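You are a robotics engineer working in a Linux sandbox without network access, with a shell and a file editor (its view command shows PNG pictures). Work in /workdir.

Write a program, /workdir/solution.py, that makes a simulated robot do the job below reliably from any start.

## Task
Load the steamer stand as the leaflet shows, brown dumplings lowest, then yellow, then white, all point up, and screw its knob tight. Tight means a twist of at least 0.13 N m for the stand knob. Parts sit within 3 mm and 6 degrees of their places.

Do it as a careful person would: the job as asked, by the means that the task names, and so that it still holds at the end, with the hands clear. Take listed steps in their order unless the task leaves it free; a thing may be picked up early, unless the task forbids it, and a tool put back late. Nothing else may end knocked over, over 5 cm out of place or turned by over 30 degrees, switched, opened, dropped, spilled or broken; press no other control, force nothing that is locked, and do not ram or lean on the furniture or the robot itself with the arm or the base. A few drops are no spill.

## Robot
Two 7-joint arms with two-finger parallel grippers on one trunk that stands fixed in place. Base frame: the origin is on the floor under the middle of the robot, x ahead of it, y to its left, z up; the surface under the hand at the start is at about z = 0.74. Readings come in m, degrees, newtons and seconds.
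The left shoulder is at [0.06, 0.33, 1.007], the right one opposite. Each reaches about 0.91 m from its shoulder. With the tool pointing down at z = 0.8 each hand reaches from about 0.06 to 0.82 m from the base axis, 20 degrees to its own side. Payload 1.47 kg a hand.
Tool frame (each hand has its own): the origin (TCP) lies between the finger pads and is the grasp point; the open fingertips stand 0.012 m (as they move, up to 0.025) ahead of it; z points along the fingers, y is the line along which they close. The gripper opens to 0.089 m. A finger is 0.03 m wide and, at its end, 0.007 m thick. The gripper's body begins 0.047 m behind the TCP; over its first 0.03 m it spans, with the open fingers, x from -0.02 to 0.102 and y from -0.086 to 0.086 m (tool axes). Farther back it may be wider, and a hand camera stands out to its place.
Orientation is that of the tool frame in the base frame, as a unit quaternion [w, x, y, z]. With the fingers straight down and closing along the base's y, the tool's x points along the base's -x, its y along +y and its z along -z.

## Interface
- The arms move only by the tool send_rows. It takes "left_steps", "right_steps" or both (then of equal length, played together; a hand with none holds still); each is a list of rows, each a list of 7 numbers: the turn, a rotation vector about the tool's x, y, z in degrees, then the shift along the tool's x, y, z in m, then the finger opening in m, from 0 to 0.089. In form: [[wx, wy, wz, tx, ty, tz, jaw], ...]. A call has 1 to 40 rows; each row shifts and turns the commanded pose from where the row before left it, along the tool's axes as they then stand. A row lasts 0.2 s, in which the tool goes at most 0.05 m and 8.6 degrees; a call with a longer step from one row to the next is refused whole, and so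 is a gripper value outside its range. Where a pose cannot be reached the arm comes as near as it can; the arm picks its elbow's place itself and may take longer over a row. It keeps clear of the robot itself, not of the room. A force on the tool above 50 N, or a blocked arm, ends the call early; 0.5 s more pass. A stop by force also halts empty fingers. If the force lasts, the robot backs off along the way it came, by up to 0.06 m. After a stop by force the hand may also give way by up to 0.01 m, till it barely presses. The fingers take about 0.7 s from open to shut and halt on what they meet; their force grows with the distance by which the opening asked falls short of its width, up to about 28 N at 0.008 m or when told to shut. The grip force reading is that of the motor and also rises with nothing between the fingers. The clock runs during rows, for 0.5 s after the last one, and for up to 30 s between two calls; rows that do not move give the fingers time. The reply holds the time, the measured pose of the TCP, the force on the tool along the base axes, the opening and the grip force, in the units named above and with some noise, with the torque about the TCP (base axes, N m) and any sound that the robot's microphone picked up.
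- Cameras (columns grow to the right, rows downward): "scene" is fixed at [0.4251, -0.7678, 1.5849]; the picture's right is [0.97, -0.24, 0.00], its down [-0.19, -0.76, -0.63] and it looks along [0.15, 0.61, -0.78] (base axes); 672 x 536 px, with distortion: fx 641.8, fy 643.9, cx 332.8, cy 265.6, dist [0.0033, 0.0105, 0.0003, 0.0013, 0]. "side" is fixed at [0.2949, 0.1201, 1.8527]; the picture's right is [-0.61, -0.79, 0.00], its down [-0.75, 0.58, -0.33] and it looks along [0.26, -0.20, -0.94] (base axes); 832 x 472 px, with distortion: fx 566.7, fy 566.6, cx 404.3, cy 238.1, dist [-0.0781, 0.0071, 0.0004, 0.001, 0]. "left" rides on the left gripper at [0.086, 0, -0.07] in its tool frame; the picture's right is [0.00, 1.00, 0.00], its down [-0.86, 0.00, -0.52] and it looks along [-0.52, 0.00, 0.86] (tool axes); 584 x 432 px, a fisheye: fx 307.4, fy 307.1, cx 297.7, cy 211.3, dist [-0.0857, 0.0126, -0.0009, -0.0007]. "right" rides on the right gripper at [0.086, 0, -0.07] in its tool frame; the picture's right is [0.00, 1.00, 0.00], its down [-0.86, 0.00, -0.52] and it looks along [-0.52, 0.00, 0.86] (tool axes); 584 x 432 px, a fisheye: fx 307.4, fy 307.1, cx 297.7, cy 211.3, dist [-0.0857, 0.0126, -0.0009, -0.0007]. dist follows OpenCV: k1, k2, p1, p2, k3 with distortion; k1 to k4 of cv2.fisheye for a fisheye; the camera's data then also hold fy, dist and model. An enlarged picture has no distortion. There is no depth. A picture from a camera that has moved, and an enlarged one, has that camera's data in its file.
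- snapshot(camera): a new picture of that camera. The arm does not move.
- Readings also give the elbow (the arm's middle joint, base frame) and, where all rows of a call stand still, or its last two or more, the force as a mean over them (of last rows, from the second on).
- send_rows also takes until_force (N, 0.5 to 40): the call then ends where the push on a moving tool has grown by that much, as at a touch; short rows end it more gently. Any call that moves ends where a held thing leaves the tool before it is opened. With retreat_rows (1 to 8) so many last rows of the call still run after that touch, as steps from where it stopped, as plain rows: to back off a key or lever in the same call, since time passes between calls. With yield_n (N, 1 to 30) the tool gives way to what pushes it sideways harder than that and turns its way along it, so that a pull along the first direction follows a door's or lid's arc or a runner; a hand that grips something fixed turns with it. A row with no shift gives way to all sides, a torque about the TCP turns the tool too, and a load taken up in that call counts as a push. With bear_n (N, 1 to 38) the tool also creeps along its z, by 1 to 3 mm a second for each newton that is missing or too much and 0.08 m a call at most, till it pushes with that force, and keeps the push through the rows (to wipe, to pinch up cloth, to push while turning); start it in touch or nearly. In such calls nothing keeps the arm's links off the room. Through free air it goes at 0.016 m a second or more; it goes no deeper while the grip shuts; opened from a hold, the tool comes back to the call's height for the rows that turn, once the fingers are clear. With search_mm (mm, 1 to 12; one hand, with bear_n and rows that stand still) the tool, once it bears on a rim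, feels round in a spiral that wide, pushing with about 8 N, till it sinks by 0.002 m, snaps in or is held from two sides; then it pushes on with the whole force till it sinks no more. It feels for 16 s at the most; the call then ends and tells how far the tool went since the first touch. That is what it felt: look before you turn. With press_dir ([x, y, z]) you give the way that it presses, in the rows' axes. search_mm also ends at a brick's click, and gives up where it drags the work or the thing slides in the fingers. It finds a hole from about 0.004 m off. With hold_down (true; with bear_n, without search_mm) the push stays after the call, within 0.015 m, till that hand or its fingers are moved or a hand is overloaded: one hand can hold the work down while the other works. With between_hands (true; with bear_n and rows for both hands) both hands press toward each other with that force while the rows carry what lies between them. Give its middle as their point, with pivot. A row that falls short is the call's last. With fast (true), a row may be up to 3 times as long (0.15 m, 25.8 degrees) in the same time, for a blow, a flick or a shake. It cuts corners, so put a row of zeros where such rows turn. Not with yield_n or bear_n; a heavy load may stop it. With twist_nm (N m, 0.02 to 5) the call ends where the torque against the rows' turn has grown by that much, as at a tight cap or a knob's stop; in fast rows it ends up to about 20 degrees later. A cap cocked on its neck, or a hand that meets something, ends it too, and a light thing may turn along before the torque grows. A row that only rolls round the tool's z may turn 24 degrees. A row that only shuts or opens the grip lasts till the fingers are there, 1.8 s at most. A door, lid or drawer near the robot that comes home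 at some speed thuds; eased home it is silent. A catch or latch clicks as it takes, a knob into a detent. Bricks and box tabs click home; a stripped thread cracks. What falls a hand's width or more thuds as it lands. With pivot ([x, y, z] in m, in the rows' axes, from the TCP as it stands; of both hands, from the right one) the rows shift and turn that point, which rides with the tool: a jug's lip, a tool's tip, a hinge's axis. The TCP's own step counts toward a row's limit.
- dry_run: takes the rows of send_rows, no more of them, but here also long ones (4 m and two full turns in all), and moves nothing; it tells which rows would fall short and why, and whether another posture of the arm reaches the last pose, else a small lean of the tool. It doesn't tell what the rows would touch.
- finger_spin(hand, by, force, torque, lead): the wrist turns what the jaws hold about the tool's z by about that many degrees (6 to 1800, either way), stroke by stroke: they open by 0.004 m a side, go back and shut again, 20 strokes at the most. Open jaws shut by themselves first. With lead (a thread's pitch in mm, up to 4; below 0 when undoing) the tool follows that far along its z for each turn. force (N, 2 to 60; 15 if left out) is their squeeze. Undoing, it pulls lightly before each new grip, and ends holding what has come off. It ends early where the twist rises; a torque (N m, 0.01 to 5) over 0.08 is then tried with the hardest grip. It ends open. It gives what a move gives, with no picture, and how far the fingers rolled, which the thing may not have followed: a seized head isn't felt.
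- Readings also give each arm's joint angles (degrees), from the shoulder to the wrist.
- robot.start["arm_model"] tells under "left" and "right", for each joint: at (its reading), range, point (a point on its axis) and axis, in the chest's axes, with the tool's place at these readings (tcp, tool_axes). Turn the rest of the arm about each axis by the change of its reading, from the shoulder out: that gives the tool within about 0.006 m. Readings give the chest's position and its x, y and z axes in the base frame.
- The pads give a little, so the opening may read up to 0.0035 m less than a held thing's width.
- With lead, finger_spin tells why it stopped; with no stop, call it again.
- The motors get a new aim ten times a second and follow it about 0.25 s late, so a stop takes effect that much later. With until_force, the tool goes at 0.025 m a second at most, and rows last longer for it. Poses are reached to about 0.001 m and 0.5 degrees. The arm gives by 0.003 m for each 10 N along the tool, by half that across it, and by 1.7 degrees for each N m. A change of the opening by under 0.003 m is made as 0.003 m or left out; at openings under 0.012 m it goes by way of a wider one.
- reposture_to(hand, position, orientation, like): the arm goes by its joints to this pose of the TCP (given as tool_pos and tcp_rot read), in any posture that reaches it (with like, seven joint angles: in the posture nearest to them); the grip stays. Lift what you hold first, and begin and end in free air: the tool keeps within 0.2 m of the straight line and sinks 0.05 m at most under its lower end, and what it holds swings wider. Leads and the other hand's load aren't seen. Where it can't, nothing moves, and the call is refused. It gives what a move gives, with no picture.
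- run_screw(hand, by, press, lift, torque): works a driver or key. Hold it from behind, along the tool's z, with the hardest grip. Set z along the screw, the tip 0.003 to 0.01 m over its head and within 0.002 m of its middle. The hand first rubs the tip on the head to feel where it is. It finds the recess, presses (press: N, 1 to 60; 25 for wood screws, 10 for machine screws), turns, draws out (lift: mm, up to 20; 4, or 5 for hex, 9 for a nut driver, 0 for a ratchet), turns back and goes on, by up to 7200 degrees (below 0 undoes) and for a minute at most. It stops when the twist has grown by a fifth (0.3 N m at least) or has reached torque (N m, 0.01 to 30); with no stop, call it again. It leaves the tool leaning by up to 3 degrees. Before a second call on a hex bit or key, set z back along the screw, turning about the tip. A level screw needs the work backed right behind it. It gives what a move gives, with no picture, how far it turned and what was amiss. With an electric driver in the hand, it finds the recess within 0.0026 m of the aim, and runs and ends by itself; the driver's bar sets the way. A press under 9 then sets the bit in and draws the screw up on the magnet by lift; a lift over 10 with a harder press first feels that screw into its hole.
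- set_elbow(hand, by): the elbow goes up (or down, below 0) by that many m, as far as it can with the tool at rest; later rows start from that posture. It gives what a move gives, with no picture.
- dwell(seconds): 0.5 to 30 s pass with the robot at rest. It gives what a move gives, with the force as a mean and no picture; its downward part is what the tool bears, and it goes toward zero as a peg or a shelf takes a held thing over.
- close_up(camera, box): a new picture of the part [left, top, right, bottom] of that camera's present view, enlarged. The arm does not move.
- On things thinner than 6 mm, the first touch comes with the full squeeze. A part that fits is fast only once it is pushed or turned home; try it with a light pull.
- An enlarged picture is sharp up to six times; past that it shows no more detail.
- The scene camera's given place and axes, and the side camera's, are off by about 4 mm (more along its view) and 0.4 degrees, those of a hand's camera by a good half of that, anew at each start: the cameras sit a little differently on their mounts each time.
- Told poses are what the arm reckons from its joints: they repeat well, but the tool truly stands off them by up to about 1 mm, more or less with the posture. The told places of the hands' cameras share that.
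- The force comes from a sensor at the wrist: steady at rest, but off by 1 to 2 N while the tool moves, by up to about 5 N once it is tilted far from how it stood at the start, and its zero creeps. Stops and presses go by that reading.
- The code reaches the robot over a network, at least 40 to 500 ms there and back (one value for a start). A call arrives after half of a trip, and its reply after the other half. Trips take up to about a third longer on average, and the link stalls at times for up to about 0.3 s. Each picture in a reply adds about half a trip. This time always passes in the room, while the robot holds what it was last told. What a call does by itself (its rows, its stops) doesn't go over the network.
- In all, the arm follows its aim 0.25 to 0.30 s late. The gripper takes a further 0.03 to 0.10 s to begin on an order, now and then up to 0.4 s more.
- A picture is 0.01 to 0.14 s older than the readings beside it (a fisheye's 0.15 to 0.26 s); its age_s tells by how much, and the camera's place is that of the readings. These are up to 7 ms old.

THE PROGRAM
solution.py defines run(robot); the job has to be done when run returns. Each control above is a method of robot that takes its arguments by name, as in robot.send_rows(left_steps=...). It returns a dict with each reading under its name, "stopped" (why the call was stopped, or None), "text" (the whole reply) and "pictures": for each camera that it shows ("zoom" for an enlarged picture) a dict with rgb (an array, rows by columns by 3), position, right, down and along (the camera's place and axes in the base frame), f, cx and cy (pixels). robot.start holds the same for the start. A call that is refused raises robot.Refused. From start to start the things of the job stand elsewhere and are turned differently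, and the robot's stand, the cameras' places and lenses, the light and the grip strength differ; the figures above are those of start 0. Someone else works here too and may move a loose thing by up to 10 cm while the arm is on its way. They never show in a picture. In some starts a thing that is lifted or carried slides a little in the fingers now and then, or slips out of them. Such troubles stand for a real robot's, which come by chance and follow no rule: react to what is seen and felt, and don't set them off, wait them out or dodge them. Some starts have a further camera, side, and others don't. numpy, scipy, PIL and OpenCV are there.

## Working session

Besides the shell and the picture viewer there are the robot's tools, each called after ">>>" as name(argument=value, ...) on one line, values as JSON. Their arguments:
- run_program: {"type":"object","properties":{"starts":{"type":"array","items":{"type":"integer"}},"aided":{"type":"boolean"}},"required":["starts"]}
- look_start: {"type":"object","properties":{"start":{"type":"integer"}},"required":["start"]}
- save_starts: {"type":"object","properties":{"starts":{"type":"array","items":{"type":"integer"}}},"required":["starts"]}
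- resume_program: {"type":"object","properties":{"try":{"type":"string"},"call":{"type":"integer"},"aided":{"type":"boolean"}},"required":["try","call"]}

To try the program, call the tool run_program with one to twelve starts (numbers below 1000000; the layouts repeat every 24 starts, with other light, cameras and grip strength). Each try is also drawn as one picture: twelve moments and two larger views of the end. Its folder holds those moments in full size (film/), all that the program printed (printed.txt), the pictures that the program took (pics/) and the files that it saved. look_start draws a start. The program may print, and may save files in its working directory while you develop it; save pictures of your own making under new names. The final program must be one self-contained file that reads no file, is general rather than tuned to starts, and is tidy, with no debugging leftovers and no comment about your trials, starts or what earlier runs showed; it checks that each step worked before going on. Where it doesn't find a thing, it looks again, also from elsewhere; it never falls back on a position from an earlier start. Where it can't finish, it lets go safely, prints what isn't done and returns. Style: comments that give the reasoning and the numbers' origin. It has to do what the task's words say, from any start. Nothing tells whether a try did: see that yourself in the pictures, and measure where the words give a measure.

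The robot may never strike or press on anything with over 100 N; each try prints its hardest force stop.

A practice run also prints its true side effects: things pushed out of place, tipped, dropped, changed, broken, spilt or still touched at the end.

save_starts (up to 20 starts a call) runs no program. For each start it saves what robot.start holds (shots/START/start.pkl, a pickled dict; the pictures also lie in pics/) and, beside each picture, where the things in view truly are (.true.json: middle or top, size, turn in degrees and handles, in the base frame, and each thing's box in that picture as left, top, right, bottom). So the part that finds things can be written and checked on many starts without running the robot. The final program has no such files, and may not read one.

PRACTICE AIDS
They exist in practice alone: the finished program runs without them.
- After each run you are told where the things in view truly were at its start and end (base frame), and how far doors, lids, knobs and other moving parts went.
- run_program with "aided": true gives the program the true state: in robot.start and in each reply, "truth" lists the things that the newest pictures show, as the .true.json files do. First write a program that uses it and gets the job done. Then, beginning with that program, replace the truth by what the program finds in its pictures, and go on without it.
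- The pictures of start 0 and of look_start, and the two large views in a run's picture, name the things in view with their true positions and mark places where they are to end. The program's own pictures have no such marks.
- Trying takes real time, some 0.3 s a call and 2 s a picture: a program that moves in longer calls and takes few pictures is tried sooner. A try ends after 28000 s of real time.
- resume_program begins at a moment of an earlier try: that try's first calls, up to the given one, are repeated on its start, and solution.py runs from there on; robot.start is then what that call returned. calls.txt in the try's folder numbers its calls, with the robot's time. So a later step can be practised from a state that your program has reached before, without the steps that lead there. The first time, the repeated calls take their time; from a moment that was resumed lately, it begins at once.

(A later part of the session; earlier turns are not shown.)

>>> run_program(starts=[24,25,26,27,28,29], aided=true)

```text
start 24: the program ran to its end; ended at 1082 s after 464 calls; force stops 0; side effects: none; picture: runs/027_start24/film.png
truly, at the start (base frame, m): steamer stand middle [0.645, -0.067, 0.819], turned -99.0 degrees; steamer plate middle [0.534, 0.206, 0.755], turned -87.0 degrees; brown dumpling middle [0.496, -0.224, 0.759], turned 87.0 degrees; brown dumpling middle [0.577, -0.298, 0.759], turned 127.0 degrees; brown dumpling middle [0.863, -0.426, 0.755], turned 159.0 degrees; spacer sleeve middle [0.465, -0.445, 0.755], turned 87.0 degrees; steamer plate middle [0.668, 0.293, 0.755], turned -87.0 degrees; yellow dumpling middle [0.581, -0.228, 0.759], turned 96.0 degrees; yellow dumpling middle [0.752, -0.227, 0.755],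 turned 174.0 degrees; yellow dumpling middle [0.489, -0.364, 0.759], turned 176.0 degrees; spacer sleeve middle [0.531, -0.449, 0.755], turned 87.0 degrees; steamer plate middle [0.676, 0.133, 0.755], turned -87.0 degrees; white dumpling middle [0.65, -0.302, 0.759], turned -157.0 degrees; white dumpling middle [0.492, -0.294, 0.759], turned 145.0 degrees; white dumpling middle [0.574, -0.368, 0.759], turned -175.0 degrees; spacer sleeve middle [0.597, -0.452, 0.755], turned 87.0 degrees
truly, at the end (base frame, m): steamer stand middle [0.648, -0.066, 0.819], turned -99.0 degrees; steamer plate middle [0.648, -0.066, 0.809], turned -124.0 degrees; brown dumpling middle [0.687, -0.089, 0.775], turned -147.0 degrees; brown dumpling middle [0.651, -0.027, 0.772], turned 68.0 degrees; brown dumpling middle [0.859, -0.429, 0.755], turned 156.0 degrees; spacer sleeve middle [0.648, -0.066, 0.875], turned 127.0 degrees; steamer plate middle [0.647, -0.066, 0.765], turned -125.0 degrees; yellow dumpling middle [0.604, -0.131, 0.754], turned 9.0 degrees; yellow dumpling middle [0.649, -0.027, 0.816], turned 120.0 degrees; yellow dumpling middle [0.616, -0.083, 0.816], turned -156.0 degrees; spacer sleeve middle [0.648, -0.066, 0.831], turned 129.0 degrees; steamer plate middle [0.648, -0.066, 0.853], turned -119.0 degrees; white dumpling middle [0.632, -0.106, 0.863], turned 36.0 degrees; white dumpling middle [0.618, -0.059, 0.871], turned 153.0 degrees; white dumpling middle [0.607, -0.092, 0.856], turned 106.0 degrees; spacer sleeve middle [0.648, -0.066, 0.787], turned 124.0 degrees
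Trying again: the right hand did not get through (out of reach)
Trying again: the right hand did not get through (stopped in row 5 (right hand): the held thing left the tool; the commanded pose is now the measured one)
Trying again: the left hand did not get through (stopped in row 4 (left hand): the held thing left the tool; the commanded pose is now the measured one)
Trying again: the plate part is not in the fingers
Trying again: the right hand did not get through (stopped in row 13 (right hand): the held thing left the tool; the commanded pose is now the measured one)
Trying again: the right hand did not get through (stopped in row 1 (right hand): the held thing left the tool; the commanded pose is now the measured one)
Trying again: the plate part is not in the fingers
Trying again: the right hand did not get through (stopped in row 17 (right hand): the held thing left the tool; the commanded pose is now the measured one)
Trying again: the right hand did not get through (stopped in row 3 (right hand): the held thing left the tool; the commanded pose is now the measured one)
Trying again: no knob part is in sight and in reach
Trying again: no knob part is in sight and in reach
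Trying again: no knob part is in sight and in reach
Not done: too many tries

start 25: the program ran to its end; ended at 135 s after 62 calls; force stops 0; side effects: none; picture: runs/027_start25/film.png
truly, at the start (base frame, m): steamer stand middle [0.628, 0.048, 0.819], turned -89.0 degrees; steamer plate middle [0.536, 0.312, 0.755], turned -85.0 degrees; brown dumpling middle [0.493, -0.084, 0.759], turned 90.0 degrees; brown dumpling middle [0.579, -0.153, 0.759], turned 130.0 degrees; brown dumpling middle [0.65, -0.127, 0.759], turned 98.0 degrees; spacer sleeve middle [0.474, -0.307, 0.755], turned 90.0 degrees; steamer plate middle [0.665, 0.405, 0.755], turned -85.0 degrees; yellow dumpling middle [0.578, -0.083, 0.759], turned 99.0 degrees; yellow dumpling middle [0.65, -0.281, 0.759], turned 96.0 degrees; yellow dumpling middle [0.494, -0.224, 0.759], turned 179.0 degrees; spacer sleeve middle [0.54, -0.307, 0.755], turned 90.0 degrees; steamer plate middle [0.681, 0.246, 0.755], turned -85.0 degrees; white dumpling middle [0.647, -0.062, 0.759], turned -148.0 degrees; white dumpling middle [0.494, -0.154, 0.759], turned 148.0 degrees; white dumpling middle [0.579, -0.223, 0.759], turned -172.0 degrees; spacer sleeve middle [0.606, -0.306, 0.755], turned 90.0 degrees
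truly, at the end (base frame, m): steamer stand middle [0.627, 0.049, 0.82], turned -89.0 degrees; steamer plate middle [0.536, 0.312, 0.755], turned -85.0 degrees; brown dumpling middle [0.493, -0.084, 0.759], turned 90.0 degrees; brown dumpling middle [0.579, -0.153, 0.759], turned 130.0 degrees; brown dumpling middle [0.624, 0.086, 0.772], turned 32.0 degrees; spacer sleeve middle [0.474, -0.307, 0.755], turned 90.0 degrees; steamer plate middle [0.628, 0.048, 0.765], turned -117.0 degrees; yellow dumpling middle [0.578, -0.083, 0.759], turned 99.0 degrees; yellow dumpling middle [0.65, -0.281, 0.759], turned 96.0 degrees; yellow dumpling middle [0.494, -0.224, 0.759], turned 179.0 degrees; spacer sleeve middle [0.54, -0.307, 0.755], turned 90.0 degrees; steamer plate middle [0.681, 0.246, 0.755], turned -85.0 degrees; white dumpling middle [0.647, -0.062, 0.759], turned -148.0 degrees; white dumpling middle [0.494, -0.154, 0.759], turned 148.0 degrees; white dumpling middle [0.579, -0.223, 0.759], turned -172.0 degrees; spacer sleeve middle [0.606, -0.306, 0.755], turned 90.0 degrees
Trying again: the right hand did not get through (out of reach)
Trying again: the right hand did not get through (out of reach)
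Trying again: the right hand did not get through (out of reach)
Not done: too many tries

start 26: the program ran to its end; ended at 138 s after 62 calls; force stops 0; side effects: none; picture: runs/027_start26/film.png
truly, at the start (base frame, m): steamer stand middle [0.664, 0.071, 0.819], turned -93.0 degrees; steamer plate middle [0.572, 0.327, 0.755], turned -79.0 degrees; brown dumpling middle [0.544, -0.089, 0.759], turned 91.0 degrees; brown dumpling middle [0.63, -0.158, 0.759], turned 131.0 degrees; brown dumpling middle [0.859, -0.194, 0.755], turned 105.0 degrees; spacer sleeve middle [0.527, -0.312, 0.755], turned 91.0 degrees; steamer plate middle [0.693, 0.431, 0.755], turned -79.0 degrees; yellow dumpling middle [0.629, -0.088, 0.759], turned 100.0 degrees; yellow dumpling middle [0.697, -0.238, 0.759], turned 63.0 degrees; yellow dumpling middle [0.546, -0.229, 0.759], turned 180.0 degrees; spacer sleeve middle [0.593, -0.311, 0.755], turned 91.0 degrees; steamer plate middle [0.722, 0.274, 0.755], turned -79.0 degrees; white dumpling middle [0.714, -0.086, 0.759], turned 109.0 degrees; white dumpling middle [0.545, -0.159, 0.759], turned 149.0 degrees; white dumpling middle [0.631, -0.228, 0.759], turned -171.0 degrees; spacer sleeve middle [0.659, -0.31, 0.755], turned 91.0 degrees
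truly, at the end (base frame, m): steamer stand middle [0.662, 0.07, 0.82], turned -93.0 degrees; steamer plate middle [0.572, 0.327, 0.755], turned -79.0 degrees; brown dumpling middle [0.544, -0.089, 0.759], turned 91.0 degrees; brown dumpling middle [0.658, 0.108, 0.772], turned 86.0 degrees; brown dumpling middle [0.859, -0.194, 0.755], turned 105.0 degrees; spacer sleeve middle [0.527, -0.312, 0.755], turned 91.0 degrees; steamer plate middle [0.663, 0.07, 0.765], turned -117.0 degrees; yellow dumpling middle [0.629, -0.088, 0.759], turned 100.0 degrees; yellow dumpling middle [0.697, -0.238, 0.759], turned 63.0 degrees; yellow dumpling middle [0.546, -0.229, 0.759], turned 180.0 degrees; spacer sleeve middle [0.593, -0.311, 0.755], turned 91.0 degrees; steamer plate middle [0.722, 0.274, 0.755], turned -79.0 degrees; white dumpling middle [0.714, -0.086, 0.759], turned 109.0 degrees; white dumpling middle [0.545, -0.159, 0.759], turned 149.0 degrees; white dumpling middle [0.631, -0.228, 0.759], turned -171.0 degrees; spacer sleeve middle [0.659, -0.31, 0.755], turned 91.0 degrees
Trying again: the right hand did not get through (out of reach)
Trying again: the right hand did not get through (out of reach)
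Trying again: the right hand did not get through (out of reach)
Not done: too many tries

start 27: the program ran to its end; ended at 853 s after 395 calls; force stops 0; side effects: none; picture: runs/027_start27/film.png
truly, at the start (base frame, m): steamer stand middle [0.551, -0.021, 0.819], turned -94.0 degrees; steamer plate middle [0.474, 0.252, 0.755], turned -92.0 degrees; brown dumpling middle [0.45, -0.18, 0.759], turned 90.0 degrees; brown dumpling middle [0.535, -0.25, 0.759], turned 130.0 degrees; brown dumpling middle [0.714, -0.142, 0.755], turned 134.0 degrees; spacer sleeve middle [0.43, -0.403, 0.755], turned 90.0 degrees; steamer plate middle [0.633, 0.347, 0.755], turned 8.0 degrees; yellow dumpling middle [0.535, -0.18, 0.759], turned 99.0 degrees; yellow dumpling middle [0.657, -0.408, 0.759], turned 29.0 degrees; yellow dumpling middle [0.45, -0.32, 0.759], turned 179.0 degrees; spacer sleeve middle [0.496, -0.403, 0.755], turned 90.0 degrees; steamer plate middle [0.619, 0.177, 0.755], turned 180.0 degrees; white dumpling middle [0.616, -0.264, 0.759], turned -120.0 degrees; white dumpling middle [0.45, -0.25, 0.759], turned 148.0 degrees; white dumpling middle [0.535, -0.32, 0.759], turned -172.0 degrees; spacer sleeve middle [0.562, -0.403, 0.755], turned 90.0 degrees
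truly, at the end (base frame, m): steamer stand middle [0.552, -0.019, 0.819], turned -102.0 degrees; steamer plate middle [0.553, -0.019, 0.853], turned -124.0 degrees; brown dumpling middle [0.45, -0.182, 0.759], turned 89.0 degrees; brown dumpling middle [0.555, 0.019, 0.772], turned 64.0 degrees; brown dumpling middle [0.582, -0.043, 0.772], turned -132.0 degrees; spacer sleeve middle [0.553, -0.019, 0.875], turned 172.0 degrees; steamer plate middle [0.552, -0.02, 0.765], turned -6.0 degrees; yellow dumpling middle [0.556, 0.018, 0.816], turned 18.0 degrees; yellow dumpling middle [0.581, -0.043, 0.816], turned 167.0 degrees; yellow dumpling middle [0.517, -0.033, 0.816], turned 151.0 degrees; spacer sleeve middle [0.553, -0.019, 0.831], turned 124.0 degrees; steamer plate middle [0.552, -0.02, 0.809], turned 113.0 degrees; white dumpling middle [0.53, -0.034, 0.869], turned -39.0 degrees; white dumpling middle [0.477, -0.013, 0.751], turned 137.0 degrees; white dumpling middle [0.504, -0.04, 0.862], turned -61.0 degrees; spacer sleeve middle [0.553, -0.019, 0.787], turned 122.0 degrees
Trying again: the right hand did not get through (stopped in row 3 (right hand): the held thing left the tool; the commanded pose is now the measured one)
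Trying again: the right hand did not get through (stopped in row 4 (right hand): the held thing left the tool; the commanded pose is now the measured one)
Trying again: the right hand did not get through (stopped in row 19 (right hand): the held thing left the tool; the commanded pose is now the measured one)

start 28: the program ran to its end; ended at 841 s after 374 calls; force stops 0; side effects: none; picture: runs/027_start28/film.png
truly, at the start (base frame, m): steamer stand middle [0.61, 0.127, 0.819], turned -74.0 degrees; steamer plate middle [0.536, 0.417, 0.755], turned -91.0 degrees; brown dumpling middle [0.488, -0.031, 0.759], turned 89.0 degrees; brown dumpling middle [0.571, -0.103, 0.759], turned 129.0 degrees; brown dumpling middle [0.687, -0.225, 0.759], turned 109.0 degrees; spacer sleeve middle [0.462, -0.253, 0.755], turned 89.0 degrees; steamer plate middle [0.675, 0.494, 0.755], turned -91.0 degrees; yellow dumpling middle [0.573, -0.033, 0.759], turned 98.0 degrees; yellow dumpling middle [0.756, -0.054, 0.755], turned -80.0 degrees; yellow dumpling middle [0.484, -0.171, 0.759], turned 178.0 degrees; spacer sleeve middle [0.528, -0.255, 0.755], turned 89.0 degrees; steamer plate middle [0.673, 0.334, 0.755], turned -91.0 degrees; white dumpling middle [0.695, -0.084, 0.759], turned 164.0 degrees; white dumpling middle [0.486, -0.101, 0.759], turned 147.0 degrees; white dumpling middle [0.569, -0.173, 0.759], turned -173.0 degrees; spacer sleeve middle [0.594, -0.257, 0.755], turned 89.0 degrees
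truly, at the end (base frame, m): steamer stand middle [0.614, 0.13, 0.819], turned -74.0 degrees; steamer plate middle [0.614, 0.13, 0.809], turned -110.0 degrees; brown dumpling middle [0.489, -0.031, 0.759], turned 89.0 degrees; brown dumpling middle [0.608, 0.167, 0.772], turned 85.0 degrees; brown dumpling middle [0.651, 0.116, 0.772], turned -166.0 degrees; spacer sleeve middle [0.615, 0.13, 0.831], turned 78.0 degrees; steamer plate middle [0.614, 0.13, 0.853], turned -111.0 degrees; yellow dumpling middle [0.652, 0.117, 0.816], turned 176.0 degrees; yellow dumpling middle [0.607, 0.168, 0.816], turned -130.0 degrees; yellow dumpling middle [0.585, 0.106, 0.816], turned -161.0 degrees; spacer sleeve middle [0.615, 0.13, 0.787], turned 117.0 degrees; steamer plate middle [0.614, 0.13, 0.765], turned -110.0 degrees; white dumpling middle [0.582, 0.105, 0.86], turned -167.0 degrees; white dumpling middle [0.471, -0.122, 0.758], turned 146.0 degrees; white dumpling middle [0.497, 0.036, 0.751], turned 5.0 degrees; spacer sleeve middle [0.615, 0.13, 0.875], turned 122.0 degrees
Trying again: the right hand did not get through (stopped in row 2 (right hand): the held thing left the tool; the commanded pose is now the measured one)
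Trying again: the right hand did not get through (stopped in row 4 (right hand): the held thing left the tool; the commanded pose is now the measured one)
Trying again: the right hand did not get through (stopped in row 17 (right hand): the held thing left the tool; the commanded pose is now the measured one)
Trying again: the knob part is not in the fingers
Trying again: the knob part is not in the fingers
Trying again: the knob part is not in the fingers
Not done: too many tries

start 29: the program ran to its end; ended at 226 s after 101 calls; force stops 0; side effects: none; picture: runs/027_start29/film.png
truly, at the start (base frame, m): steamer stand middle [0.594, 0.107, 0.819], turned -7.0 degrees; steamer plate middle [0.536, 0.366, 0.755], turned -94.0 degrees; brown dumpling middle [0.488, -0.049, 0.759], turned 92.0 degrees; brown dumpling middle [0.576, -0.116, 0.759], turned 132.0 degrees; brown dumpling middle [0.708, -0.224, 0.759], turned 129.0 degrees; spacer sleeve middle [0.477, -0.273, 0.755], turned 92.0 degrees; steamer plate middle [0.679, 0.436, 0.755], turned -94.0 degrees; yellow dumpling middle [0.573, -0.046, 0.759], turned 101.0 degrees; yellow dumpling middle [0.824, -0.184, 0.755], turned 61.0 degrees; yellow dumpling middle [0.494, -0.189, 0.759], turned -179.0 degrees; spacer sleeve middle [0.543, -0.27, 0.755], turned 92.0 degrees; steamer plate middle [0.668, 0.276, 0.755], turned -94.0 degrees; white dumpling middle [0.759, -0.063, 0.755], turned -147.0 degrees; white dumpling middle [0.491, -0.119, 0.759], turned 150.0 degrees; white dumpling middle [0.579, -0.186, 0.759], turned -170.0 degrees; spacer sleeve middle [0.609, -0.268, 0.755], turned 92.0 degrees
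truly, at the end (base frame, m): steamer stand middle [0.593, 0.105, 0.82], turned -7.0 degrees; steamer plate middle [0.536, 0.366, 0.755], turned -94.0 degrees; brown dumpling middle [0.488, -0.049, 0.759], turned 92.0 degrees; brown dumpling middle [0.629, 0.091, 0.772], turned -124.0 degrees; brown dumpling middle [0.707, -0.225, 0.759], turned 130.0 degrees; spacer sleeve middle [0.477, -0.273, 0.755], turned 92.0 degrees; steamer plate middle [0.679, 0.436, 0.755], turned -94.0 degrees; yellow dumpling middle [0.573, -0.046, 0.759], turned 101.0 degrees; yellow dumpling middle [0.824, -0.184, 0.755], turned 61.0 degrees; yellow dumpling middle [0.494, -0.189, 0.759], turned -179.0 degrees; spacer sleeve middle [0.543, -0.27, 0.755], turned 92.0 degrees; steamer plate middle [0.593, 0.105, 0.765], turned -111.0 degrees; white dumpling middle [0.759, -0.063, 0.755], turned -147.0 degrees; white dumpling middle [0.491, -0.119, 0.759], turned 150.0 degrees; white dumpling middle [0.579, -0.186, 0.759], turned -170.0 degrees; spacer sleeve middle [0.609, -0.268, 0.755], turned 92.0 degrees
Trying again: the right hand did not get through (stopped in row 5 (right hand): the held thing left the tool; the commanded pose is now the measured one)
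Trying again: the right hand did not get through (out of reach)
Trying again: the right hand did not get through (out of reach)
Trying again: the right hand did not get through (out of reach)
Trying again: the right hand did not get through (out of reach)
Not done: too many tries
```

```bash
cd /workdir; for s in 24 27 28; do echo == $s; grep -E "SLID|MISHAP|STOPPED|KEY|gripped|END" runs/027_start$s/log.txt | cut -c1-150 | head -70; done
```

```text
== 24
35 78s v11 gripped [-0.0002 -0.0004 -0.0001] 0.0160 28.4
51 118s v14 gripped [0.0009 -0.0008 -0.0005] 0.0296 2.6
57 132s v15 SLID brown [-1.0, 2.0, -7.0] tilt 0 at [0.6456 -0.0231 0.7954] 0.0365 0.1000
66 156s v17 gripped [-0.0002 0.0003 0.0000] 0.0293 2.1
68 162s v17 MISHAP the right hand did not get through (out of reach) []
69 169s v17 SLID brown [-1.0, 0.0, -1.0] tilt 10 at [0.4792 -0.4798 1.0194] 0.0296 1.9000
70 171s v17 SLID brown [-1.0, 0.0, -1.0] tilt 10 at [0.4791 -0.4798 1.0193] 0.0296 1.7000
71 174s v17 SLID brown [-1.0, 0.0, -1.0] tilt 10 at [0.4791 -0.4798 1.0193] 0.0296 2.0
73 178s v18 SLID brown [-1.0, 1.0, 0.0] tilt 10 at [0.4791 -0.4796 1.0195] 0.0296 1.6000
75 182s v19 SLID brown [-1.0, 1.0, -1.0] tilt 10 at [0.4791 -0.4795 1.0194] 0.0296 2.1
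77 185s v20 SLID brown [-0.0, 1.0, -1.0] tilt 10 at [0.4790 -0.4796 1.0194] 0.0296 2.2
79 193s v21 SLID brown [-1.0, 1.0, -1.0] tilt 10 at [0.4791 -0.4796 1.0195] 0.0296 2.2
84 205s v22 STOPPED stopped in row 4 (right hand): the held thing left the tool; the commanded pose is now the  measured one
84 205s v22 SLID brown [9.0, -1.0, -21.0] tilt 61 at [0.6802 -0.0972 0.8110] 0.0283 0.1000
85 206s v22 SLID brown [9.0, -2.0, -20.0] tilt 60 at [0.6802 -0.0972 0.8109] 0.0365 0.0000
94 231s v24 gripped [0.0005 -0.0003 0.0004] 0.0293 1.7000
95 233s v24 STOPPED stopped in row 5 (right hand): the held thing left the tool; the commanded pose is now the  measured one
95 233s v24 SLID brown [-3.0, -3.0, -45.0] tilt 0 at [0.8536 -0.4252 0.8180] 0.0283 0.0000
95 233s v24 MISHAP the right hand did not get through (stopped in row 5 (right hand): the held thing left the []
96 238s v24 SLID brown [375.0, 52.0, -246.0] tilt 0 at [0.4796 -0.4792 1.0201] 0.0283 0.1000
97 240s v24 SLID brown [375.0, 52.0, -246.0] tilt 0 at [0.4796 -0.4791 1.0199] 0.0283 0.0000
98 243s v24 SLID brown [375.0, 52.0, -246.0] tilt 0 at [0.4796 -0.4791 1.0199] 0.0283 0.1000
100 246s v25 SLID brown [375.0, 52.0, -246.0] tilt 0 at [0.4796 -0.4792 1.0199] 0.0283 0.1000
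102 250s v26 SLID brown [374.0, 52.0, -246.0] tilt 0 at [0.4797 -0.4791 1.0198] 0.0283 0.1000
104 254s v27 SLID brown [375.0, 52.0, -246.0] tilt 0 at [0.4796 -0.4792 1.0199] 0.0283 0.2000
106 261s v28 SLID brown [375.0, 52.0, -246.0] tilt 0 at [0.4796 -0.4794 1.0198] 0.0283 0.1000
108 268s v28 SLID brown [83.0, 76.0, -45.0] tilt 0 at [0.5596 -0.1073 0.8347] 0.0283 0.1000
110 270s v29 SLID brown [37.0, 54.0, -36.0] tilt 0 at [0.6050 -0.0860 0.8253] 0.0283 0.0000
111 273s v29 SLID brown [38.0, 55.0, -6.0] tilt 0 at [0.6042 -0.0863 0.7953] 0.0283 0.0000
112 274s v29 SLID brown [38.0, 55.0, -6.0] tilt 0 at [0.6042 -0.0863 0.7954] 0.0365 0.2000
119 287s v31 gripped [0.0006 0.0001 0.0001] 0.0156 27.8
135 327s v34 gripped [0.0004 -0.0003 0.0003] 0.0160 27.6
136 328s v34 STOPPED stopped in row 4 (left hand): the held thing left the tool; the commanded pose is now the  measured one
136 328s v34 SLID plate [-0.0, 0.0, -45.0] tilt 0 at [0.5262 0.2072 0.8307] 0.0000 22.3
136 328s v34 MISHAP the left hand did not get through (stopped in row 4 (left hand): the held thing left the t []
137 333s v34 SLID plate [52.0, -274.0, -233.0] tilt 0 at [0.4802 0.4806 1.0194] 0.0000 23.2
138 335s v34 SLID plate [52.0, -274.0, -233.0] tilt 0 at [0.4802 0.4804 1.0193] 0.0000 23.2
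139 338s v34 SLID plate [52.0, -274.0, -233.0] tilt 0 at [0.4801 0.4805 1.0193] 0.0000 22.8
141 342s v35 SLID plate [52.0, -274.0, -233.0] tilt 0 at [0.4802 0.4806 1.0194] 0.0000 22.3
143 344s v36 SLID plate [52.0, -274.0, -233.0] tilt 0 at [0.4802 0.4805 1.0194] 0.0000 22.5
145 348s v37 SLID plate [52.0, -274.0, -233.0] tilt 0 at [0.4801 0.4803 1.0194] 0.0000 22.6
147 351s v38 SLID plate [52.0, -274.0, -233.0] tilt 0 at [0.4801 0.4801 1.0194] 0.0000 22.8
149 354s v39 SLID plate [52.0, -274.0, -233.0] tilt 0 at [0.4801 0.4803 1.0194] 0.0000 22.7
151 363s v40 SLID plate [52.0, -274.0, -233.0] tilt 0 at [0.4801 0.4802 1.0194] 0.0000 22.8
153 369s v40 SLID plate [62.0, -55.0, -158.0] tilt 0 at [0.5797 -0.0075 0.9546] 0.0000 22.7
153 369s v40 MISHAP the plate part is not in the fingers []
186 445s v51 gripped [0.0001 0.0003 -0.0001] 0.0156 28.0
202 485s v54 gripped [0.0014 0.0002 -0.0002] 0.0296 1.9000
204 492s v54 STOPPED stopped in row 13 (right hand): the held thing left the tool; the commanded pose is now th e measured one
204 492s v54 SLID yellow [-61.0, 26.0, -96.0] tilt 99 at [0.6643 -0.1644 0.8671] 0.0283 0.0000
204 492s v54 MISHAP the right hand did not get through (stopped in row 13 (right hand): the held thing left th []
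205 498s v54 SLID yellow [5.0, 117.0, -243.0] tilt 0 at [0.4803 -0.4793 1.0205] 0.0283 0.0000
206 500s v54 SLID yellow [5.0, 117.0, -243.0] tilt 0 at [0.4803 -0.4794 1.0203] 0.0283 0.1000
207 503s v54 SLID yellow [5.0, 117.0, -243.0] tilt 0 at [0.4803 -0.4794 1.0203] 0.0283 0.1000
209 507s v55 SLID yellow [5.0, 117.0, -243.0] tilt 0 at [0.4802 -0.4793 1.0206] 0.0283 0.0000
211 510s v56 SLID yellow [5.0, 117.0, -243.0] tilt 0 at [0.4803 -0.4791 1.0205] 0.0283 0.1000
213 514s v57 SLID yellow [5.0, 117.0, -243.0] tilt 0 at [0.4802 -0.4792 1.0205] 0.0283 0.0000
215 521s v58 SLID yellow [5.0, 117.0, -243.0] tilt 0 at [0.4802 -0.4791 1.0205] 0.0283 0.1000
217 529s v58 SLID yellow [-88.0, 3.0, -108.0] tilt 99 at [0.6946 -0.1414 0.8795] 0.0283 0.1000
219 531s v59 SLID yellow [-74.0, -44.0, -98.0] tilt 99 at [0.6802 -0.0939 0.8689] 0.0283 0.2000
220 534s v59 SLID yellow [-75.0, -45.0, -68.0] tilt 99 at [0.6810 -0.0929 0.8392] 0.0283 0.1000
221 535s v59 SLID yellow [-75.0, -45.0, -68.0] tilt 99 at [0.6810 -0.0929 0.8393] 0.0365 0.1000
230 560s v61 gripped [-0.0002 0.0003 0.0001] 0.0293 1.9000
236 574s v62 SLID yellow [-1.0, 2.0, -5.0] tilt 0 at [0.6452 -0.0209 0.8389] 0.0359 0.0000
243 588s v64 gripped [-0.0003 -0.0002 0.0002] 0.0260 0.1000
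244 589s v64 STOPPED stopped in row 1 (right hand): the held thing left the tool; the commanded pose is now the  measured one
244 589s v64 MISHAP the right hand did not get through (stopped in row 1 (right hand): the held thing left the []
245 594s v64 SLID yellow [0.0, -0.0, -0.0] tilt 10 at [0.4799 -0.4801 1.0202] 0.0296 0.5000
246 596s v64 SLID yellow [-1.0, -0.0, -0.0] tilt 10 at [0.4799 -0.4801 1.0199] 0.0296 1.2000
247 599s v64 SLID yellow [-1.0, -0.0, -0.0] tilt 10 at [0.4799 -0.4801 1.0199] 0.0296 1.1000
== 27
35 72s v11 gripped [-0.0002 -0.0003 -0.0005] 0.0160 28.1
51 112s v14 gripped [0.0006 -0.0006 0.0003] 0.0296 2.1
57 125s v15 SLID brown [-2.0, 2.0, -7.0] tilt 2 at [0.5431 0.0224 0.7958] 0.0364 0.1000
66 148s v17 gripped [-0.0007 0.0003 0.0004] 0.0296 1.2000
72 161s v18 SLID brown [0.0, -0.0, -5.0] tilt 0 at [0.5880 -0.0481 0.7952] 0.0364 0.0000
81 185s v20 gripped [-0.0003 -0.0006 0.0002] 0.0299 1.6000
82 186s v20 STOPPED stopped in row 3 (right hand): the held thing left the tool; the commanded pose is now the  measured one
82 186s v20 SLID brown [-0.0, -1.0, -38.0] tilt 0 at [0.4411 -0.1805 0.8143] 0.0284 0.1000
82 186s v20 MISHAP the right hand did not get through (stopped in row 3 (right hand): the held thing left the []
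83 191s v20 SLID brown [-36.0, 300.0, -241.0] tilt 0 at [0.4799 -0.4803 1.0192] 0.0284 0.1000
84 193s v20 SLID brown [-36.0, 299.0, -241.0] tilt 0 at [0.4799 -0.4801 1.0192] 0.0284 0.1000
85 196s v20 SLID brown [-36.0, 300.0, -241.0] tilt 0 at [0.4799 -0.4802 1.0191] 0.0284 0.1000
87 199s v21 SLID brown [-36.0, 300.0, -242.0] tilt 0 at [0.4798 -0.4806 1.0194] 0.0284 0.0000
89 203s v22 SLID brown [-35.0, 300.0, -242.0] tilt 0 at [0.4795 -0.4807 1.0195] 0.0284 0.1000
91 206s v23 SLID brown [-35.0, 300.0, -242.0] tilt 0 at [0.4795 -0.4805 1.0195] 0.0284 0.1000
93 213s v24 SLID brown [-36.0, 300.0, -242.0] tilt 0 at [0.4796 -0.4804 1.0195] 0.0284 0.0000
95 220s v24 SLID brown [69.0, 84.0, -46.0] tilt 0 at [0.4702 -0.0719 0.8352] 0.0284 0.1000
97 222s v25 SLID brown [65.0, 2.0, -36.0] tilt 0 at [0.5121 -0.0475 0.8253] 0.0284 0.1000
98 225s v25 SLID brown [63.0, 3.0, -5.0] tilt 0 at [0.5135 -0.0480 0.7949] 0.0284 0.0000
99 226s v25 SLID brown [63.0, 3.0, -5.0] tilt 0 at [0.5135 -0.0480 0.7949] 0.0364 0.1000
108 246s v27 gripped [0.0008 -0.0004 -0.0001] 0.0156 28.2
123 282s v30 gripped [0.0002 -0.0005 0.0002] 0.0160 28.0
139 318s v33 gripped [0.0007 0.0006 0.0008] 0.0296 1.6000
145 332s v34 SLID yellow [-0.0, 1.0, -5.0] tilt 0 at [0.5447 0.0229 0.8391] 0.0364 0.0000
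154 354s v36 gripped [-0.0005 0.0003 0.0000] 0.0296 1.4000
160 370s v37 SLID yellow [-0.0, 0.0, -6.0] tilt 0 at [0.5880 -0.0474 0.8398] 0.0364 0.0000
169 394s v39 gripped [-0.0006 0.0004 0.0003] 0.0292 2.4
175 406s v40 SLID yellow [-1.0, 1.0, -5.0] tilt 0 at [0.5103 -0.0453 0.8390] 0.0360 0.1000
184 425s v42 gripped [0.0000 -0.0003 0.0005] 0.0156 28.0
199 458s v45 gripped [0.0004 -0.0007 -0.0003] 0.0156 27.4
215 490s v48 gripped [0.0001 0.0007 0.0006] 0.0296 1.5000
217 497s v48 SLID white [-2.0, -4.0, -1.0] tilt 23 at [0.5379 -0.0400 0.9226] 0.0296 2.3
219 499s v49 STOPPED stopped in row 4 (right hand): the held thing left the tool; the commanded pose is now the  measured one
219 499s v49 SLID white [-37.0, -40.0, -38.0] tilt 92 at [0.5425 -0.0176 0.9137] 0.0287 0.1000
219 499s v49 MISHAP the right hand did not get through (stopped in row 4 (right hand): the held thing left the []
220 504s v49 SLID white [-35.0, 232.0, -243.0] tilt 0 at [0.4800 -0.4793 1.0210] 0.0287 0.1000
221 506s v49 SLID white [-35.0, 232.0, -243.0] tilt 0 at [0.4799 -0.4793 1.0207] 0.0287 0.1000
222 509s v49 SLID white [-35.0, 232.0, -243.0] tilt 0 at [0.4800 -0.4793 1.0207] 0.0287 0.0000
224 512s v50 SLID white [-35.0, 232.0, -243.0] tilt 0 at [0.4800 -0.4794 1.0208] 0.0287 0.0000
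226 515s v51 SLID white [-35.0, 232.0, -242.0] tilt 0 at [0.4799 -0.4795 1.0206] 0.0287 0.1000
228 518s v52 SLID white [-35.0, 232.0, -242.0] tilt 0 at [0.4799 -0.4796 1.0206] 0.0287 0.0000
230 526s v53 SLID white [-35.0, 232.0, -242.0] tilt 0 at [0.4799 -0.4795 1.0206] 0.0287 0.0000
232 532s v53 SLID white [-27.0, -23.0, -47.0] tilt 92 at [0.5268 -0.0236 0.9233] 0.0287 0.0000
234 534s v54 SLID white [-77.0, -12.0, -37.0] tilt 92 at [0.5769 -0.0350 0.9134] 0.0287 0.0000
235 537s v54 SLID white [-76.0, -11.0, -5.0] tilt 89 at [0.5761 -0.0347 0.8829] 0.0287 0.1000
236 538s v54 SLID white [-76.0, -12.0, -5.0] tilt 90 at [0.5761 -0.0347 0.8830] 0.0367 0.1000
245 556s v56 gripped [-0.0006 0.0002 0.0001] 0.0296 1.5000
247 565s v56 STOPPED stopped in row 19 (right hand): the held thing left the tool; the commanded pose is now th e measured one
247 565s v56 SLID white [-2.0, -4.0, -1.0] tilt 20 at [0.5384 -0.0414 0.9216] 0.0296 1.6000
247 565s v56 MISHAP the right hand did not get through (stopped in row 19 (right hand): the held thing left th []
248 570s v56 SLID white [-3.0, 1.0, -0.0] tilt 10 at [0.4794 -0.4799 1.0202] 0.0296 1.7000
249 572s v56 SLID white [-3.0, 2.0, -0.0] tilt 10 at [0.4794 -0.4798 1.0200] 0.0296 2.1
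250 574s v56 SLID white [-3.0, 2.0, -0.0] tilt 10 at [0.4793 -0.4799 1.0200] 0.0296 2.0
252 578s v57 SLID white [-3.0, 2.0, -0.0] tilt 10 at [0.4794 -0.4798 1.0199] 0.0296 2.2
254 581s v58 SLID white [-3.0, 2.0, -0.0] tilt 10 at [0.4794 -0.4798 1.0200] 0.0296 1.6000
256 584s v59 SLID white [-3.0, 1.0, -0.0] tilt 10 at [0.4793 -0.4799 1.0200] 0.0296 1.1000
258 591s v60 SLID white [-3.0, 2.0, -0.0] tilt 10 at [0.4794 -0.4798 1.0199] 0.0296 1.7000
260 597s v60 SLID white [-3.0, -5.0, -1.0] tilt 28 at [0.5381 -0.0399 0.9228] 0.0296 1.9000
262 600s v61 SLID white [-15.0, -58.0, -25.0] tilt 71 at [0.5475 0.0088 0.9129] 0.0287 0.0000
263 602s v61 SLID white [-16.0, -56.0, 5.0] tilt 69 at [0.5489 0.0075 0.8835] 0.0287 0.1000
264 603s v61 SLID white [-16.0, -56.0, 4.0] tilt 69 at [0.5488 0.0075 0.8836] 0.0367 0.0000
273 626s v63 gripped [0.0002 -0.0002 0.0004] 0.0296 1.5000
278 635s v64 SLID white [-4.0, -1.0, 3.0] tilt 22 at [0.5135 -0.0466 0.9084] 0.0296 1.9000
279 636s v64 SLID white [-7.0, 1.0, -1.0] tilt 23 at [0.5136 -0.0466 0.9095] 0.0364 0.1000
280 638s v64 KEY heard thud
286 649s v66 gripped [0.0002 0.0003 0.0004] 0.0160 27.4
302 684s v69 gripped [-0.0001 -0.0001 -0.0001] 0.0296 27.9
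377 823s v72 STOPPED stopped in row 2 (right hand): the torque grew by the amount asked; the commanded pose is  now the measured one
395 853s v72 END cpu 43
== 28
35 72s v11 gripped [0.0005 -0.0001 -0.0001] 0.0159 28.1
50 109s v14 gripped [-0.0006 -0.0011 0.0000] 0.0296 1.5000
56 121s v15 SLID brown [1.0, -1.0, -6.0] tilt 0 at [0.6482 0.1042 0.7956] 0.0363 0.1000
65 145s v17 STOPPED stopped in row 1 (right hand): the held thing left the tool; the commanded pose is now the  measured one
65 145s v17 gripped [0.0001 0.0002 0.0007] 0.0296 1.7000
71 157s v18 SLID brown [0.0, 0.0, -5.0] tilt 0 at [0.5974 0.1689 0.7954] 0.0363 0.1000
79 177s v20 gripped [0.0005 -0.0003 0.0000] 0.0285 15.8
80 177s v20 STOPPED stopped in row 2 (right hand): the held thing left the tool; the commanded pose is now the  measured one
80 177s v20 SLID brown [1.0, 1.0, -21.0] tilt 0 at [0.4833 -0.0393 0.7970] 0.0289 0.1000
80 177s v20 MISHAP the right hand did not get through (stopped in row 2 (right hand): the held thing left the []
81 183s v20 SLID brown [3.0, 451.0, -242.0] tilt 0 at [0.4803 -0.4805 1.0198] 0.0289 0.1000
82 185s v20 SLID brown [3.0, 451.0, -242.0] tilt 0 at [0.4802 -0.4804 1.0197] 0.0289 0.1000
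83 188s v20 SLID brown [3.0, 451.0, -242.0] tilt 0 at [0.4802 -0.4805 1.0197] 0.0289 0.0000
85 191s v21 SLID brown [3.0, 451.0, -242.0] tilt 0 at [0.4802 -0.4802 1.0199] 0.0289 0.0000
87 194s v22 SLID brown [3.0, 451.0, -242.0] tilt 0 at [0.4800 -0.4802 1.0199] 0.0289 0.0000
89 197s v23 SLID brown [3.0, 451.0, -242.0] tilt 0 at [0.4800 -0.4802 1.0199] 0.0289 0.1000
91 205s v24 SLID brown [3.0, 451.0, -242.0] tilt 0 at [0.4800 -0.4802 1.0200] 0.0289 0.1000
92 210s v24 SLID brown [61.0, 93.0, -43.0] tilt 0 at [0.5376 0.0659 0.8329] 0.0289 0.0000
94 213s v25 SLID brown [22.0, 61.0, -37.0] tilt 0 at [0.5769 0.0976 0.8259] 0.0289 0.1000
95 216s v25 SLID brown [23.0, 62.0, -6.0] tilt 0 at [0.5760 0.0966 0.7954] 0.0289 0.2000
96 217s v25 SLID brown [23.0, 62.0, -6.0] tilt 0 at [0.5760 0.0966 0.7953] 0.0366 0.0000
109 246s v29 gripped [0.0002 -0.0012 -0.0004] 0.0155 28.0
125 283s v32 gripped [-0.0003 0.0002 -0.0002] 0.0159 28.0
148 333s v37 gripped [0.0002 -0.0000 -0.0001] 0.0292 1.2000
154 346s v38 SLID yellow [2.0, 1.0, -8.0] tilt 1 at [0.6515 0.1057 0.8399] 0.0363 0.1000
163 371s v40 gripped [-0.0001 -0.0002 0.0000] 0.0296 1.9000
169 384s v41 SLID yellow [-0.0, 1.0, -5.0] tilt 0 at [0.5982 0.1695 0.8388] 0.0363 0.0000
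176 398s v43 STOPPED stopped in row 1 (right hand): the held thing left the tool; the commanded pose is now the  measured one
176 398s v43 gripped [0.0002 0.0002 0.0004] 0.0292 1.2000
182 409s v44 SLID yellow [0.0, 0.0, -6.0] tilt 0 at [0.5763 0.0992 0.8397] 0.0359 0.0000
191 432s v46 gripped [-0.0004 -0.0001 0.0001] 0.0155 28.1
207 470s v49 gripped [0.0002 -0.0005 0.0003] 0.0159 28.2
223 506s v52 gripped [0.0000 -0.0000 -0.0001] 0.0296 1.8000
225 510s v52 STOPPED stopped in row 4 (right hand): the held thing left the tool; the commanded pose is now the  measured one
225 510s v52 SLID white [-14.0, -20.0, -158.0] tilt 99 at [0.4774 -0.1064 0.9330] 0.0289 0.1000
225 510s v52 KEY heard thud
225 510s v52 MISHAP the right hand did not get through (stopped in row 4 (right hand): the held thing left the []
226 515s v52 SLID white [84.0, 309.0, -243.0] tilt 0 at [0.4795 -0.4798 1.0205] 0.0289 0.1000
227 517s v52 SLID white [84.0, 309.0, -243.0] tilt 0 at [0.4795 -0.4798 1.0202] 0.0289 0.1000
228 520s v52 SLID white [84.0, 309.0, -243.0] tilt 0 at [0.4796 -0.4797 1.0202] 0.0289 0.0000
230 523s v53 SLID white [84.0, 309.0, -243.0] tilt 0 at [0.4796 -0.4797 1.0202] 0.0289 0.1000
232 526s v54 SLID white [84.0, 308.0, -243.0] tilt 0 at [0.4797 -0.4795 1.0202] 0.0289 0.0000
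234 530s v55 SLID white [84.0, 308.0, -243.0] tilt 0 at [0.4796 -0.4795 1.0202] 0.0289 0.1000
236 537s v56 SLID white [84.0, 309.0, -243.0] tilt 0 at [0.4797 -0.4797 1.0202] 0.0289 0.1000
238 544s v56 SLID white [88.0, -201.0, -145.0] tilt 0 at [0.6064 0.1081 0.9209] 0.0289 0.2000
240 546s v57 SLID white [86.0, -250.0, -138.0] tilt 0 at [0.6084 0.1571 0.9138] 0.0289 0.0000
241 549s v57 SLID white [86.0, -250.0, -107.0] tilt 0 at [0.6088 0.1572 0.8833] 0.0289 0.1000
242 550s v57 SLID white [86.0, -250.0, -107.0] tilt 0 at [0.6089 0.1571 0.8834] 0.0366 0.0000
250 568s v59 gripped [0.0002 -0.0004 0.0001] 0.0296 1.5000
252 576s v59 STOPPED stopped in row 17 (right hand): the held thing left the tool; the commanded pose is now th e measured one
252 576s v59 SLID white [-3.0, 1.0, -1.0] tilt 19 at [0.5912 0.1222 0.9241] 0.0296 1.5000
252 576s v59 MISHAP the right hand did not get through (stopped in row 17 (right hand): the held thing left th []
253 581s v59 SLID white [-2.0, 0.0, 1.0] tilt 9 at [0.4789 -0.4795 1.0211] 0.0296 1.3000
254 583s v59 SLID white [-2.0, 0.0, -0.0] tilt 9 at [0.4789 -0.4795 1.0210] 0.0296 1.5000
255 586s v59 SLID white [-2.0, 0.0, -0.0] tilt 9 at [0.4788 -0.4794 1.0210] 0.0296 1.7000
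257 589s v60 SLID white [-2.0, 0.0, -0.0] tilt 9 at [0.4789 -0.4796 1.0210] 0.0296 1.4000
259 592s v61 SLID white [-3.0, 0.0, -0.0] tilt 9 at [0.4788 -0.4794 1.0210] 0.0296 1.8000
261 595s v62 SLID white [-3.0, 1.0, -0.0] tilt 9 at [0.4788 -0.4793 1.0209] 0.0296 1.1000
263 602s v63 SLID white [-3.0, 1.0, -0.0] tilt 9 at [0.4788 -0.4793 1.0210] 0.0296 1.4000
265 610s v63 SLID white [-7.0, -0.0, -4.0] tilt 49 at [0.5930 0.1240 0.9244] 0.0292 1.4000
267 612s v64 SLID white [-152.0, -79.0, -153.0] tilt 130 at [0.6416 0.1092 0.9201] 0.0289 0.1000
268 615s v64 SLID white [-152.0, -79.0, -122.0] tilt 130 at [0.6408 0.1091 0.8889] 0.0289 0.0000
269 616s v64 SLID white [-152.0, -79.0, -122.0] tilt 130 at [0.6408 0.1091 0.8887] 0.0366 0.0000
277 635s v66 gripped [-0.0008 -0.0001 0.0001] 0.0296 1.5000
283 648s v67 SLID white [-3.0, -1.0, -8.0] tilt 2 at [0.5776 0.0995 0.8844] 0.0363 0.1000
292 669s v69 gripped [0.0004 0.0006 0.0005] 0.0155 28.1
307 702s v72 gripped [0.0002 -0.0004 0.0005] 0.0000 20.7
309 705s v72 MISHAP the knob part is not in the fingers []
339 768s v83 gripped [-0.0002 -0.0007 -0.0004] 0.0000 22.2
341 771s v83 MISHAP the knob part is not in the fingers []
```

```bash
cd /workdir && for s in 24 25 29; do echo == $s; grep -E "SLID|MISHAP|STOPPED|KEY|gripped|END|cup|fetch" runs/027_start$s/log.txt | awk '{k=$4; if(k=="SLID"&&p=="SLID")next; p=k; print}' | cut -c1-140 | tail -n $([ $s = 24 ] && echo 52 || echo 22); done; ls runs/027_start24 | grep -v pkl; sed -n 93,96p runs/027_start24/calls.txt | cut -c1-400
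```

```text
== 24
204 492s v54 SLID yellow [-61.0, 26.0, -96.0] tilt 99 at [0.6643 -0.1644 0.8671] 0.0283 0.0000
204 492s v54 MISHAP the right hand did not get through (stopped in row 13 (right hand): the held thing left th []
205 498s v54 SLID yellow [5.0, 117.0, -243.0] tilt 0 at [0.4803 -0.4793 1.0205] 0.0283 0.0000
216 522s v58 cup 2.2 85.0 39.8
217 529s v58 SLID yellow [-88.0, 3.0, -108.0] tilt 99 at [0.6946 -0.1414 0.8795] 0.0283 0.1000
223 538s v60 fetch <yellow [0.7522 -0.2252 0.7400] s0.73 tilt0.0> 0.0709 right -1.4010 45
230 560s v61 gripped [-0.0002 0.0003 0.0001] 0.0293 1.9000
231 562s v61 cup 2.4 -85.0 -35.5
236 574s v62 SLID yellow [-1.0, 2.0, -5.0] tilt 0 at [0.6452 -0.0209 0.8389] 0.0359 0.0000
238 576s v63 fetch <yellow [0.4893 -0.3637 0.7440] s0.81 tilt0.0> 0.2464 right -4.5 45
243 588s v64 gripped [-0.0003 -0.0002 0.0002] 0.0260 0.1000
244 589s v64 STOPPED stopped in row 1 (right hand): the held thing left the tool; the commanded pose is now the  measured one
244 589s v64 MISHAP the right hand did not get through (stopped in row 1 (right hand): the held thing left the []
245 594s v64 SLID yellow [0.0, -0.0, -0.0] tilt 10 at [0.4799 -0.4801 1.0202] 0.0296 0.5000
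256 618s v68 cup 0.0000 0.0000 2.0
261 629s v69 SLID yellow [1.0, -1.0, -7.0] tilt 0 at [0.6056 -0.0862 0.8405] 0.0365 0.1000
263 631s v70 fetch <sleeve [0.5317 -0.4484 0.7440] s0.89 tilt0.0> 0.0000 right -14.1 45
270 649s v71 gripped [-0.0004 -0.0002 0.0005] 0.0156 28.4
279 668s v73 fetch <plate [0.6757 0.1341 0.7440] s0.98 tilt0.8 cup122.8> 0.0583 left -7.7 45
286 687s v74 gripped [-0.0002 -0.0003 -0.0001] 0.0000 19.4
288 690s v74 MISHAP the plate part is not in the fingers []
312 736s v84 fetch <plate [0.6520 0.1971 0.7440] s0.86 tilt0.6 cup119.1> 0.0290 left -2.7 45
319 761s v85 gripped [-0.0001 0.0001 0.0002] 0.0160 28.1
322 767s v86 load 0.0160 28.0 <plate [0.5781 -0.0181 0.9124] s1.00 tilt0.4 cup-33.9> <plate [0.5788 -0.0167 0.9123] s1.00 tilt0.7 cup86.0> T
328 779s v87 fetch <white [0.5734 -0.3682 0.7440] s0.86 tilt0.0> 0.0000 right -4.3 45
334 794s v88 gripped [0.0001 0.0000 -0.0003] 0.0296 2.5
335 796s v88 cup 0.5761 -45.0 169.9
336 802s v88 STOPPED stopped in row 17 (right hand): the held thing left the tool; the commanded pose is now th e measured one
336 802s v88 SLID white [-2.0, 1.0, -0.0] tilt 9 at [0.6230 -0.0629 0.9252] 0.0296 1.9000
336 802s v88 MISHAP the right hand did not get through (stopped in row 17 (right hand): the held thing left th []
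347 830s v92 cup 0.5761 -45.0 169.9
348 835s v92 SLID white [-3.0, 1.0, -0.0] tilt 15 at [0.6234 -0.0619 0.9243] 0.0296 1.5000
354 844s v94 fetch <white [0.6494 -0.3023 0.7440] s0.84 tilt0.0> 0.0000 right 2.7 45
360 860s v95 gripped [-0.0004 -0.0009 -0.0005] 0.0293 2.0
361 862s v95 cup 0.6305 45.0 -164.7
362 867s v95 SLID white [-0.0, -4.0, -0.0] tilt 19 at [0.6329 -0.0859 0.9221] 0.0293 2.0
364 869s v96 STOPPED stopped in row 3 (right hand): the held thing left the tool; the commanded pose is now the  measured one
364 869s v96 SLID white [-9.0, -44.0, -34.0] tilt 132 at [0.6374 -0.0716 0.9138] 0.0283 0.1000
364 869s v96 MISHAP the right hand did not get through (stopped in row 3 (right hand): the held thing left the []
365 874s v96 SLID white [6.0, 188.0, -243.0] tilt 0 at [0.4801 -0.4801 1.0204] 0.0283 0.1000
376 898s v100 cup 0.5990 45.0 -165.0
377 904s v100 SLID white [-4.0, -30.0, -43.0] tilt 132 at [0.6321 -0.0849 0.9230] 0.0283 0.0000
383 912s v102 fetch <white [0.4921 -0.2940 0.7440] s0.86 tilt0.0> 0.2031 right 4.8 45
390 932s v103 gripped [-0.0002 0.0006 -0.0001] 0.0293 2.3
391 934s v103 cup 0.0000 0.0000 3.4
395 943s v104 SLID white [3.0, 3.0, -0.0] tilt 22 at [0.6065 -0.0858 0.9047] 0.0293 1.6000
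398 946s v105 fetch <sleeve [0.4657 -0.4449 0.7440] s0.92 tilt0.0> 0.4020 right -15.8 45
403 958s v106 gripped [-0.0008 0.0002 -0.0004] 0.0156 27.7
412 976s v108 MISHAP no knob part is in sight and in reach []
438 1025s v118 MISHAP no knob part is in sight and in reach []
464 1081s v128 MISHAP no knob part is in sight and in reach []
464 1081s v128 END cpu 89
== 25
28 49s v10 fetch <plate [0.6643 0.4059 0.7440] s0.95 tilt0.2 cup5.5> 0.0008 left 7.2 45
35 73s v11 gripped [0.0003 0.0003 0.0005] 0.0160 27.9
38 80s v12 load 0.0160 28.5 <plate [0.5531 0.0844 0.9143] s1.00 tilt0.2 cup-26.0> <plate [0.5536 0.0852 0.9141] s1.00 tilt0.3 cup93.9> True 
44 95s v13 fetch <brown [0.6495 -0.1265 0.7440] s0.72 tilt0.0> 0.0000 right 19.0 45
51 114s v14 gripped [0.0005 0.0000 -0.0004] 0.0296 1.8000
52 116s v14 cup 2.9 -80.0 -42.7
57 126s v15 SLID brown [-1.0, 1.0, -6.0] tilt 0 at [0.6186 0.0910 0.7950] 0.0364 0.2000
59 129s v16 fetch <brown [0.5793 -0.1525 0.7440] s0.71 tilt0.0> 0.0287 right 8.9 45
60 132s v16 MISHAP the right hand did not get through (out of reach) []
61 133s v16 MISHAP the right hand did not get through (out of reach) []
62 135s v16 MISHAP the right hand did not get through (out of reach) []
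62 135s v16 END cpu 12
== 29
35 70s v11 gripped [0.0007 -0.0004 -0.0005] 0.0160 28.1
38 75s v12 load 0.0160 28.0 <plate [0.5169 0.1380 0.9137] s1.00 tilt0.0 cup-20.6> <plate [0.5166 0.1368 0.9126] s0.92 tilt0.5 cup-140.4> Tru
44 90s v13 fetch <brown [0.7073 -0.2227 0.7440] s0.66 tilt0.0> 0.0000 right 9.4 45
50 107s v14 gripped [0.0004 -0.0006 0.0002] 0.0297 1.8000
51 108s v14 STOPPED stopped in row 5 (right hand): the held thing left the tool; the commanded pose is now the  measured one
51 108s v14 SLID brown [-0.0, -2.0, -46.0] tilt 0 at [0.6990 -0.2250 0.8224] 0.0288 0.0000
51 108s v14 MISHAP the right hand did not get through (stopped in row 5 (right hand): the held thing left the []
52 113s v14 SLID brown [222.0, 257.0, -242.0] tilt 0 at [0.4799 -0.4807 1.0201] 0.0288 0.1000
63 136s v18 cup 2.6 -75.0 -47.7
64 143s v18 SLID brown [-60.0, -219.0, -59.0] tilt 0 at [0.5401 0.1740 0.8358] 0.0288 0.1000
70 151s v20 fetch <brown [0.5752 -0.1142 0.7440] s0.76 tilt0.0> 0.0287 right 12.7 45
77 172s v21 gripped [0.0006 0.0002 0.0002] 0.0297 1.7000
78 174s v21 cup 3.0 80.0 42.6
79 178s v21 MISHAP the right hand did not get through (out of reach) []
80 184s v21 SLID brown [1.0, 0.0, -0.0] tilt 10 at [0.4806 -0.4805 1.0199] 0.0297 1.0000
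91 207s v25 cup 2.9 80.0 42.5
96 219s v26 SLID brown [2.0, -1.0, -7.0] tilt 0 at [0.6310 0.0845 0.7961] 0.0364 0.1000
98 221s v27 fetch <brown [0.4900 -0.0409 0.7440] s0.57 tilt0.0> 0.0287 right 43.9 45
99 224s v27 MISHAP the right hand did not get through (out of reach) []
100 225s v27 MISHAP the right hand did not get through (out of reach) []
101 226s v27 MISHAP the right hand did not get through (out of reach) []
101 226s v27 END cpu 22
calls.txt
film
film.png
log.txt
pics
printed.txt
solution.py
93 230.0 s send_rows
94 231.2 s send_rows
95 232.7 s send_rows
96 237.9 s send_rows
```

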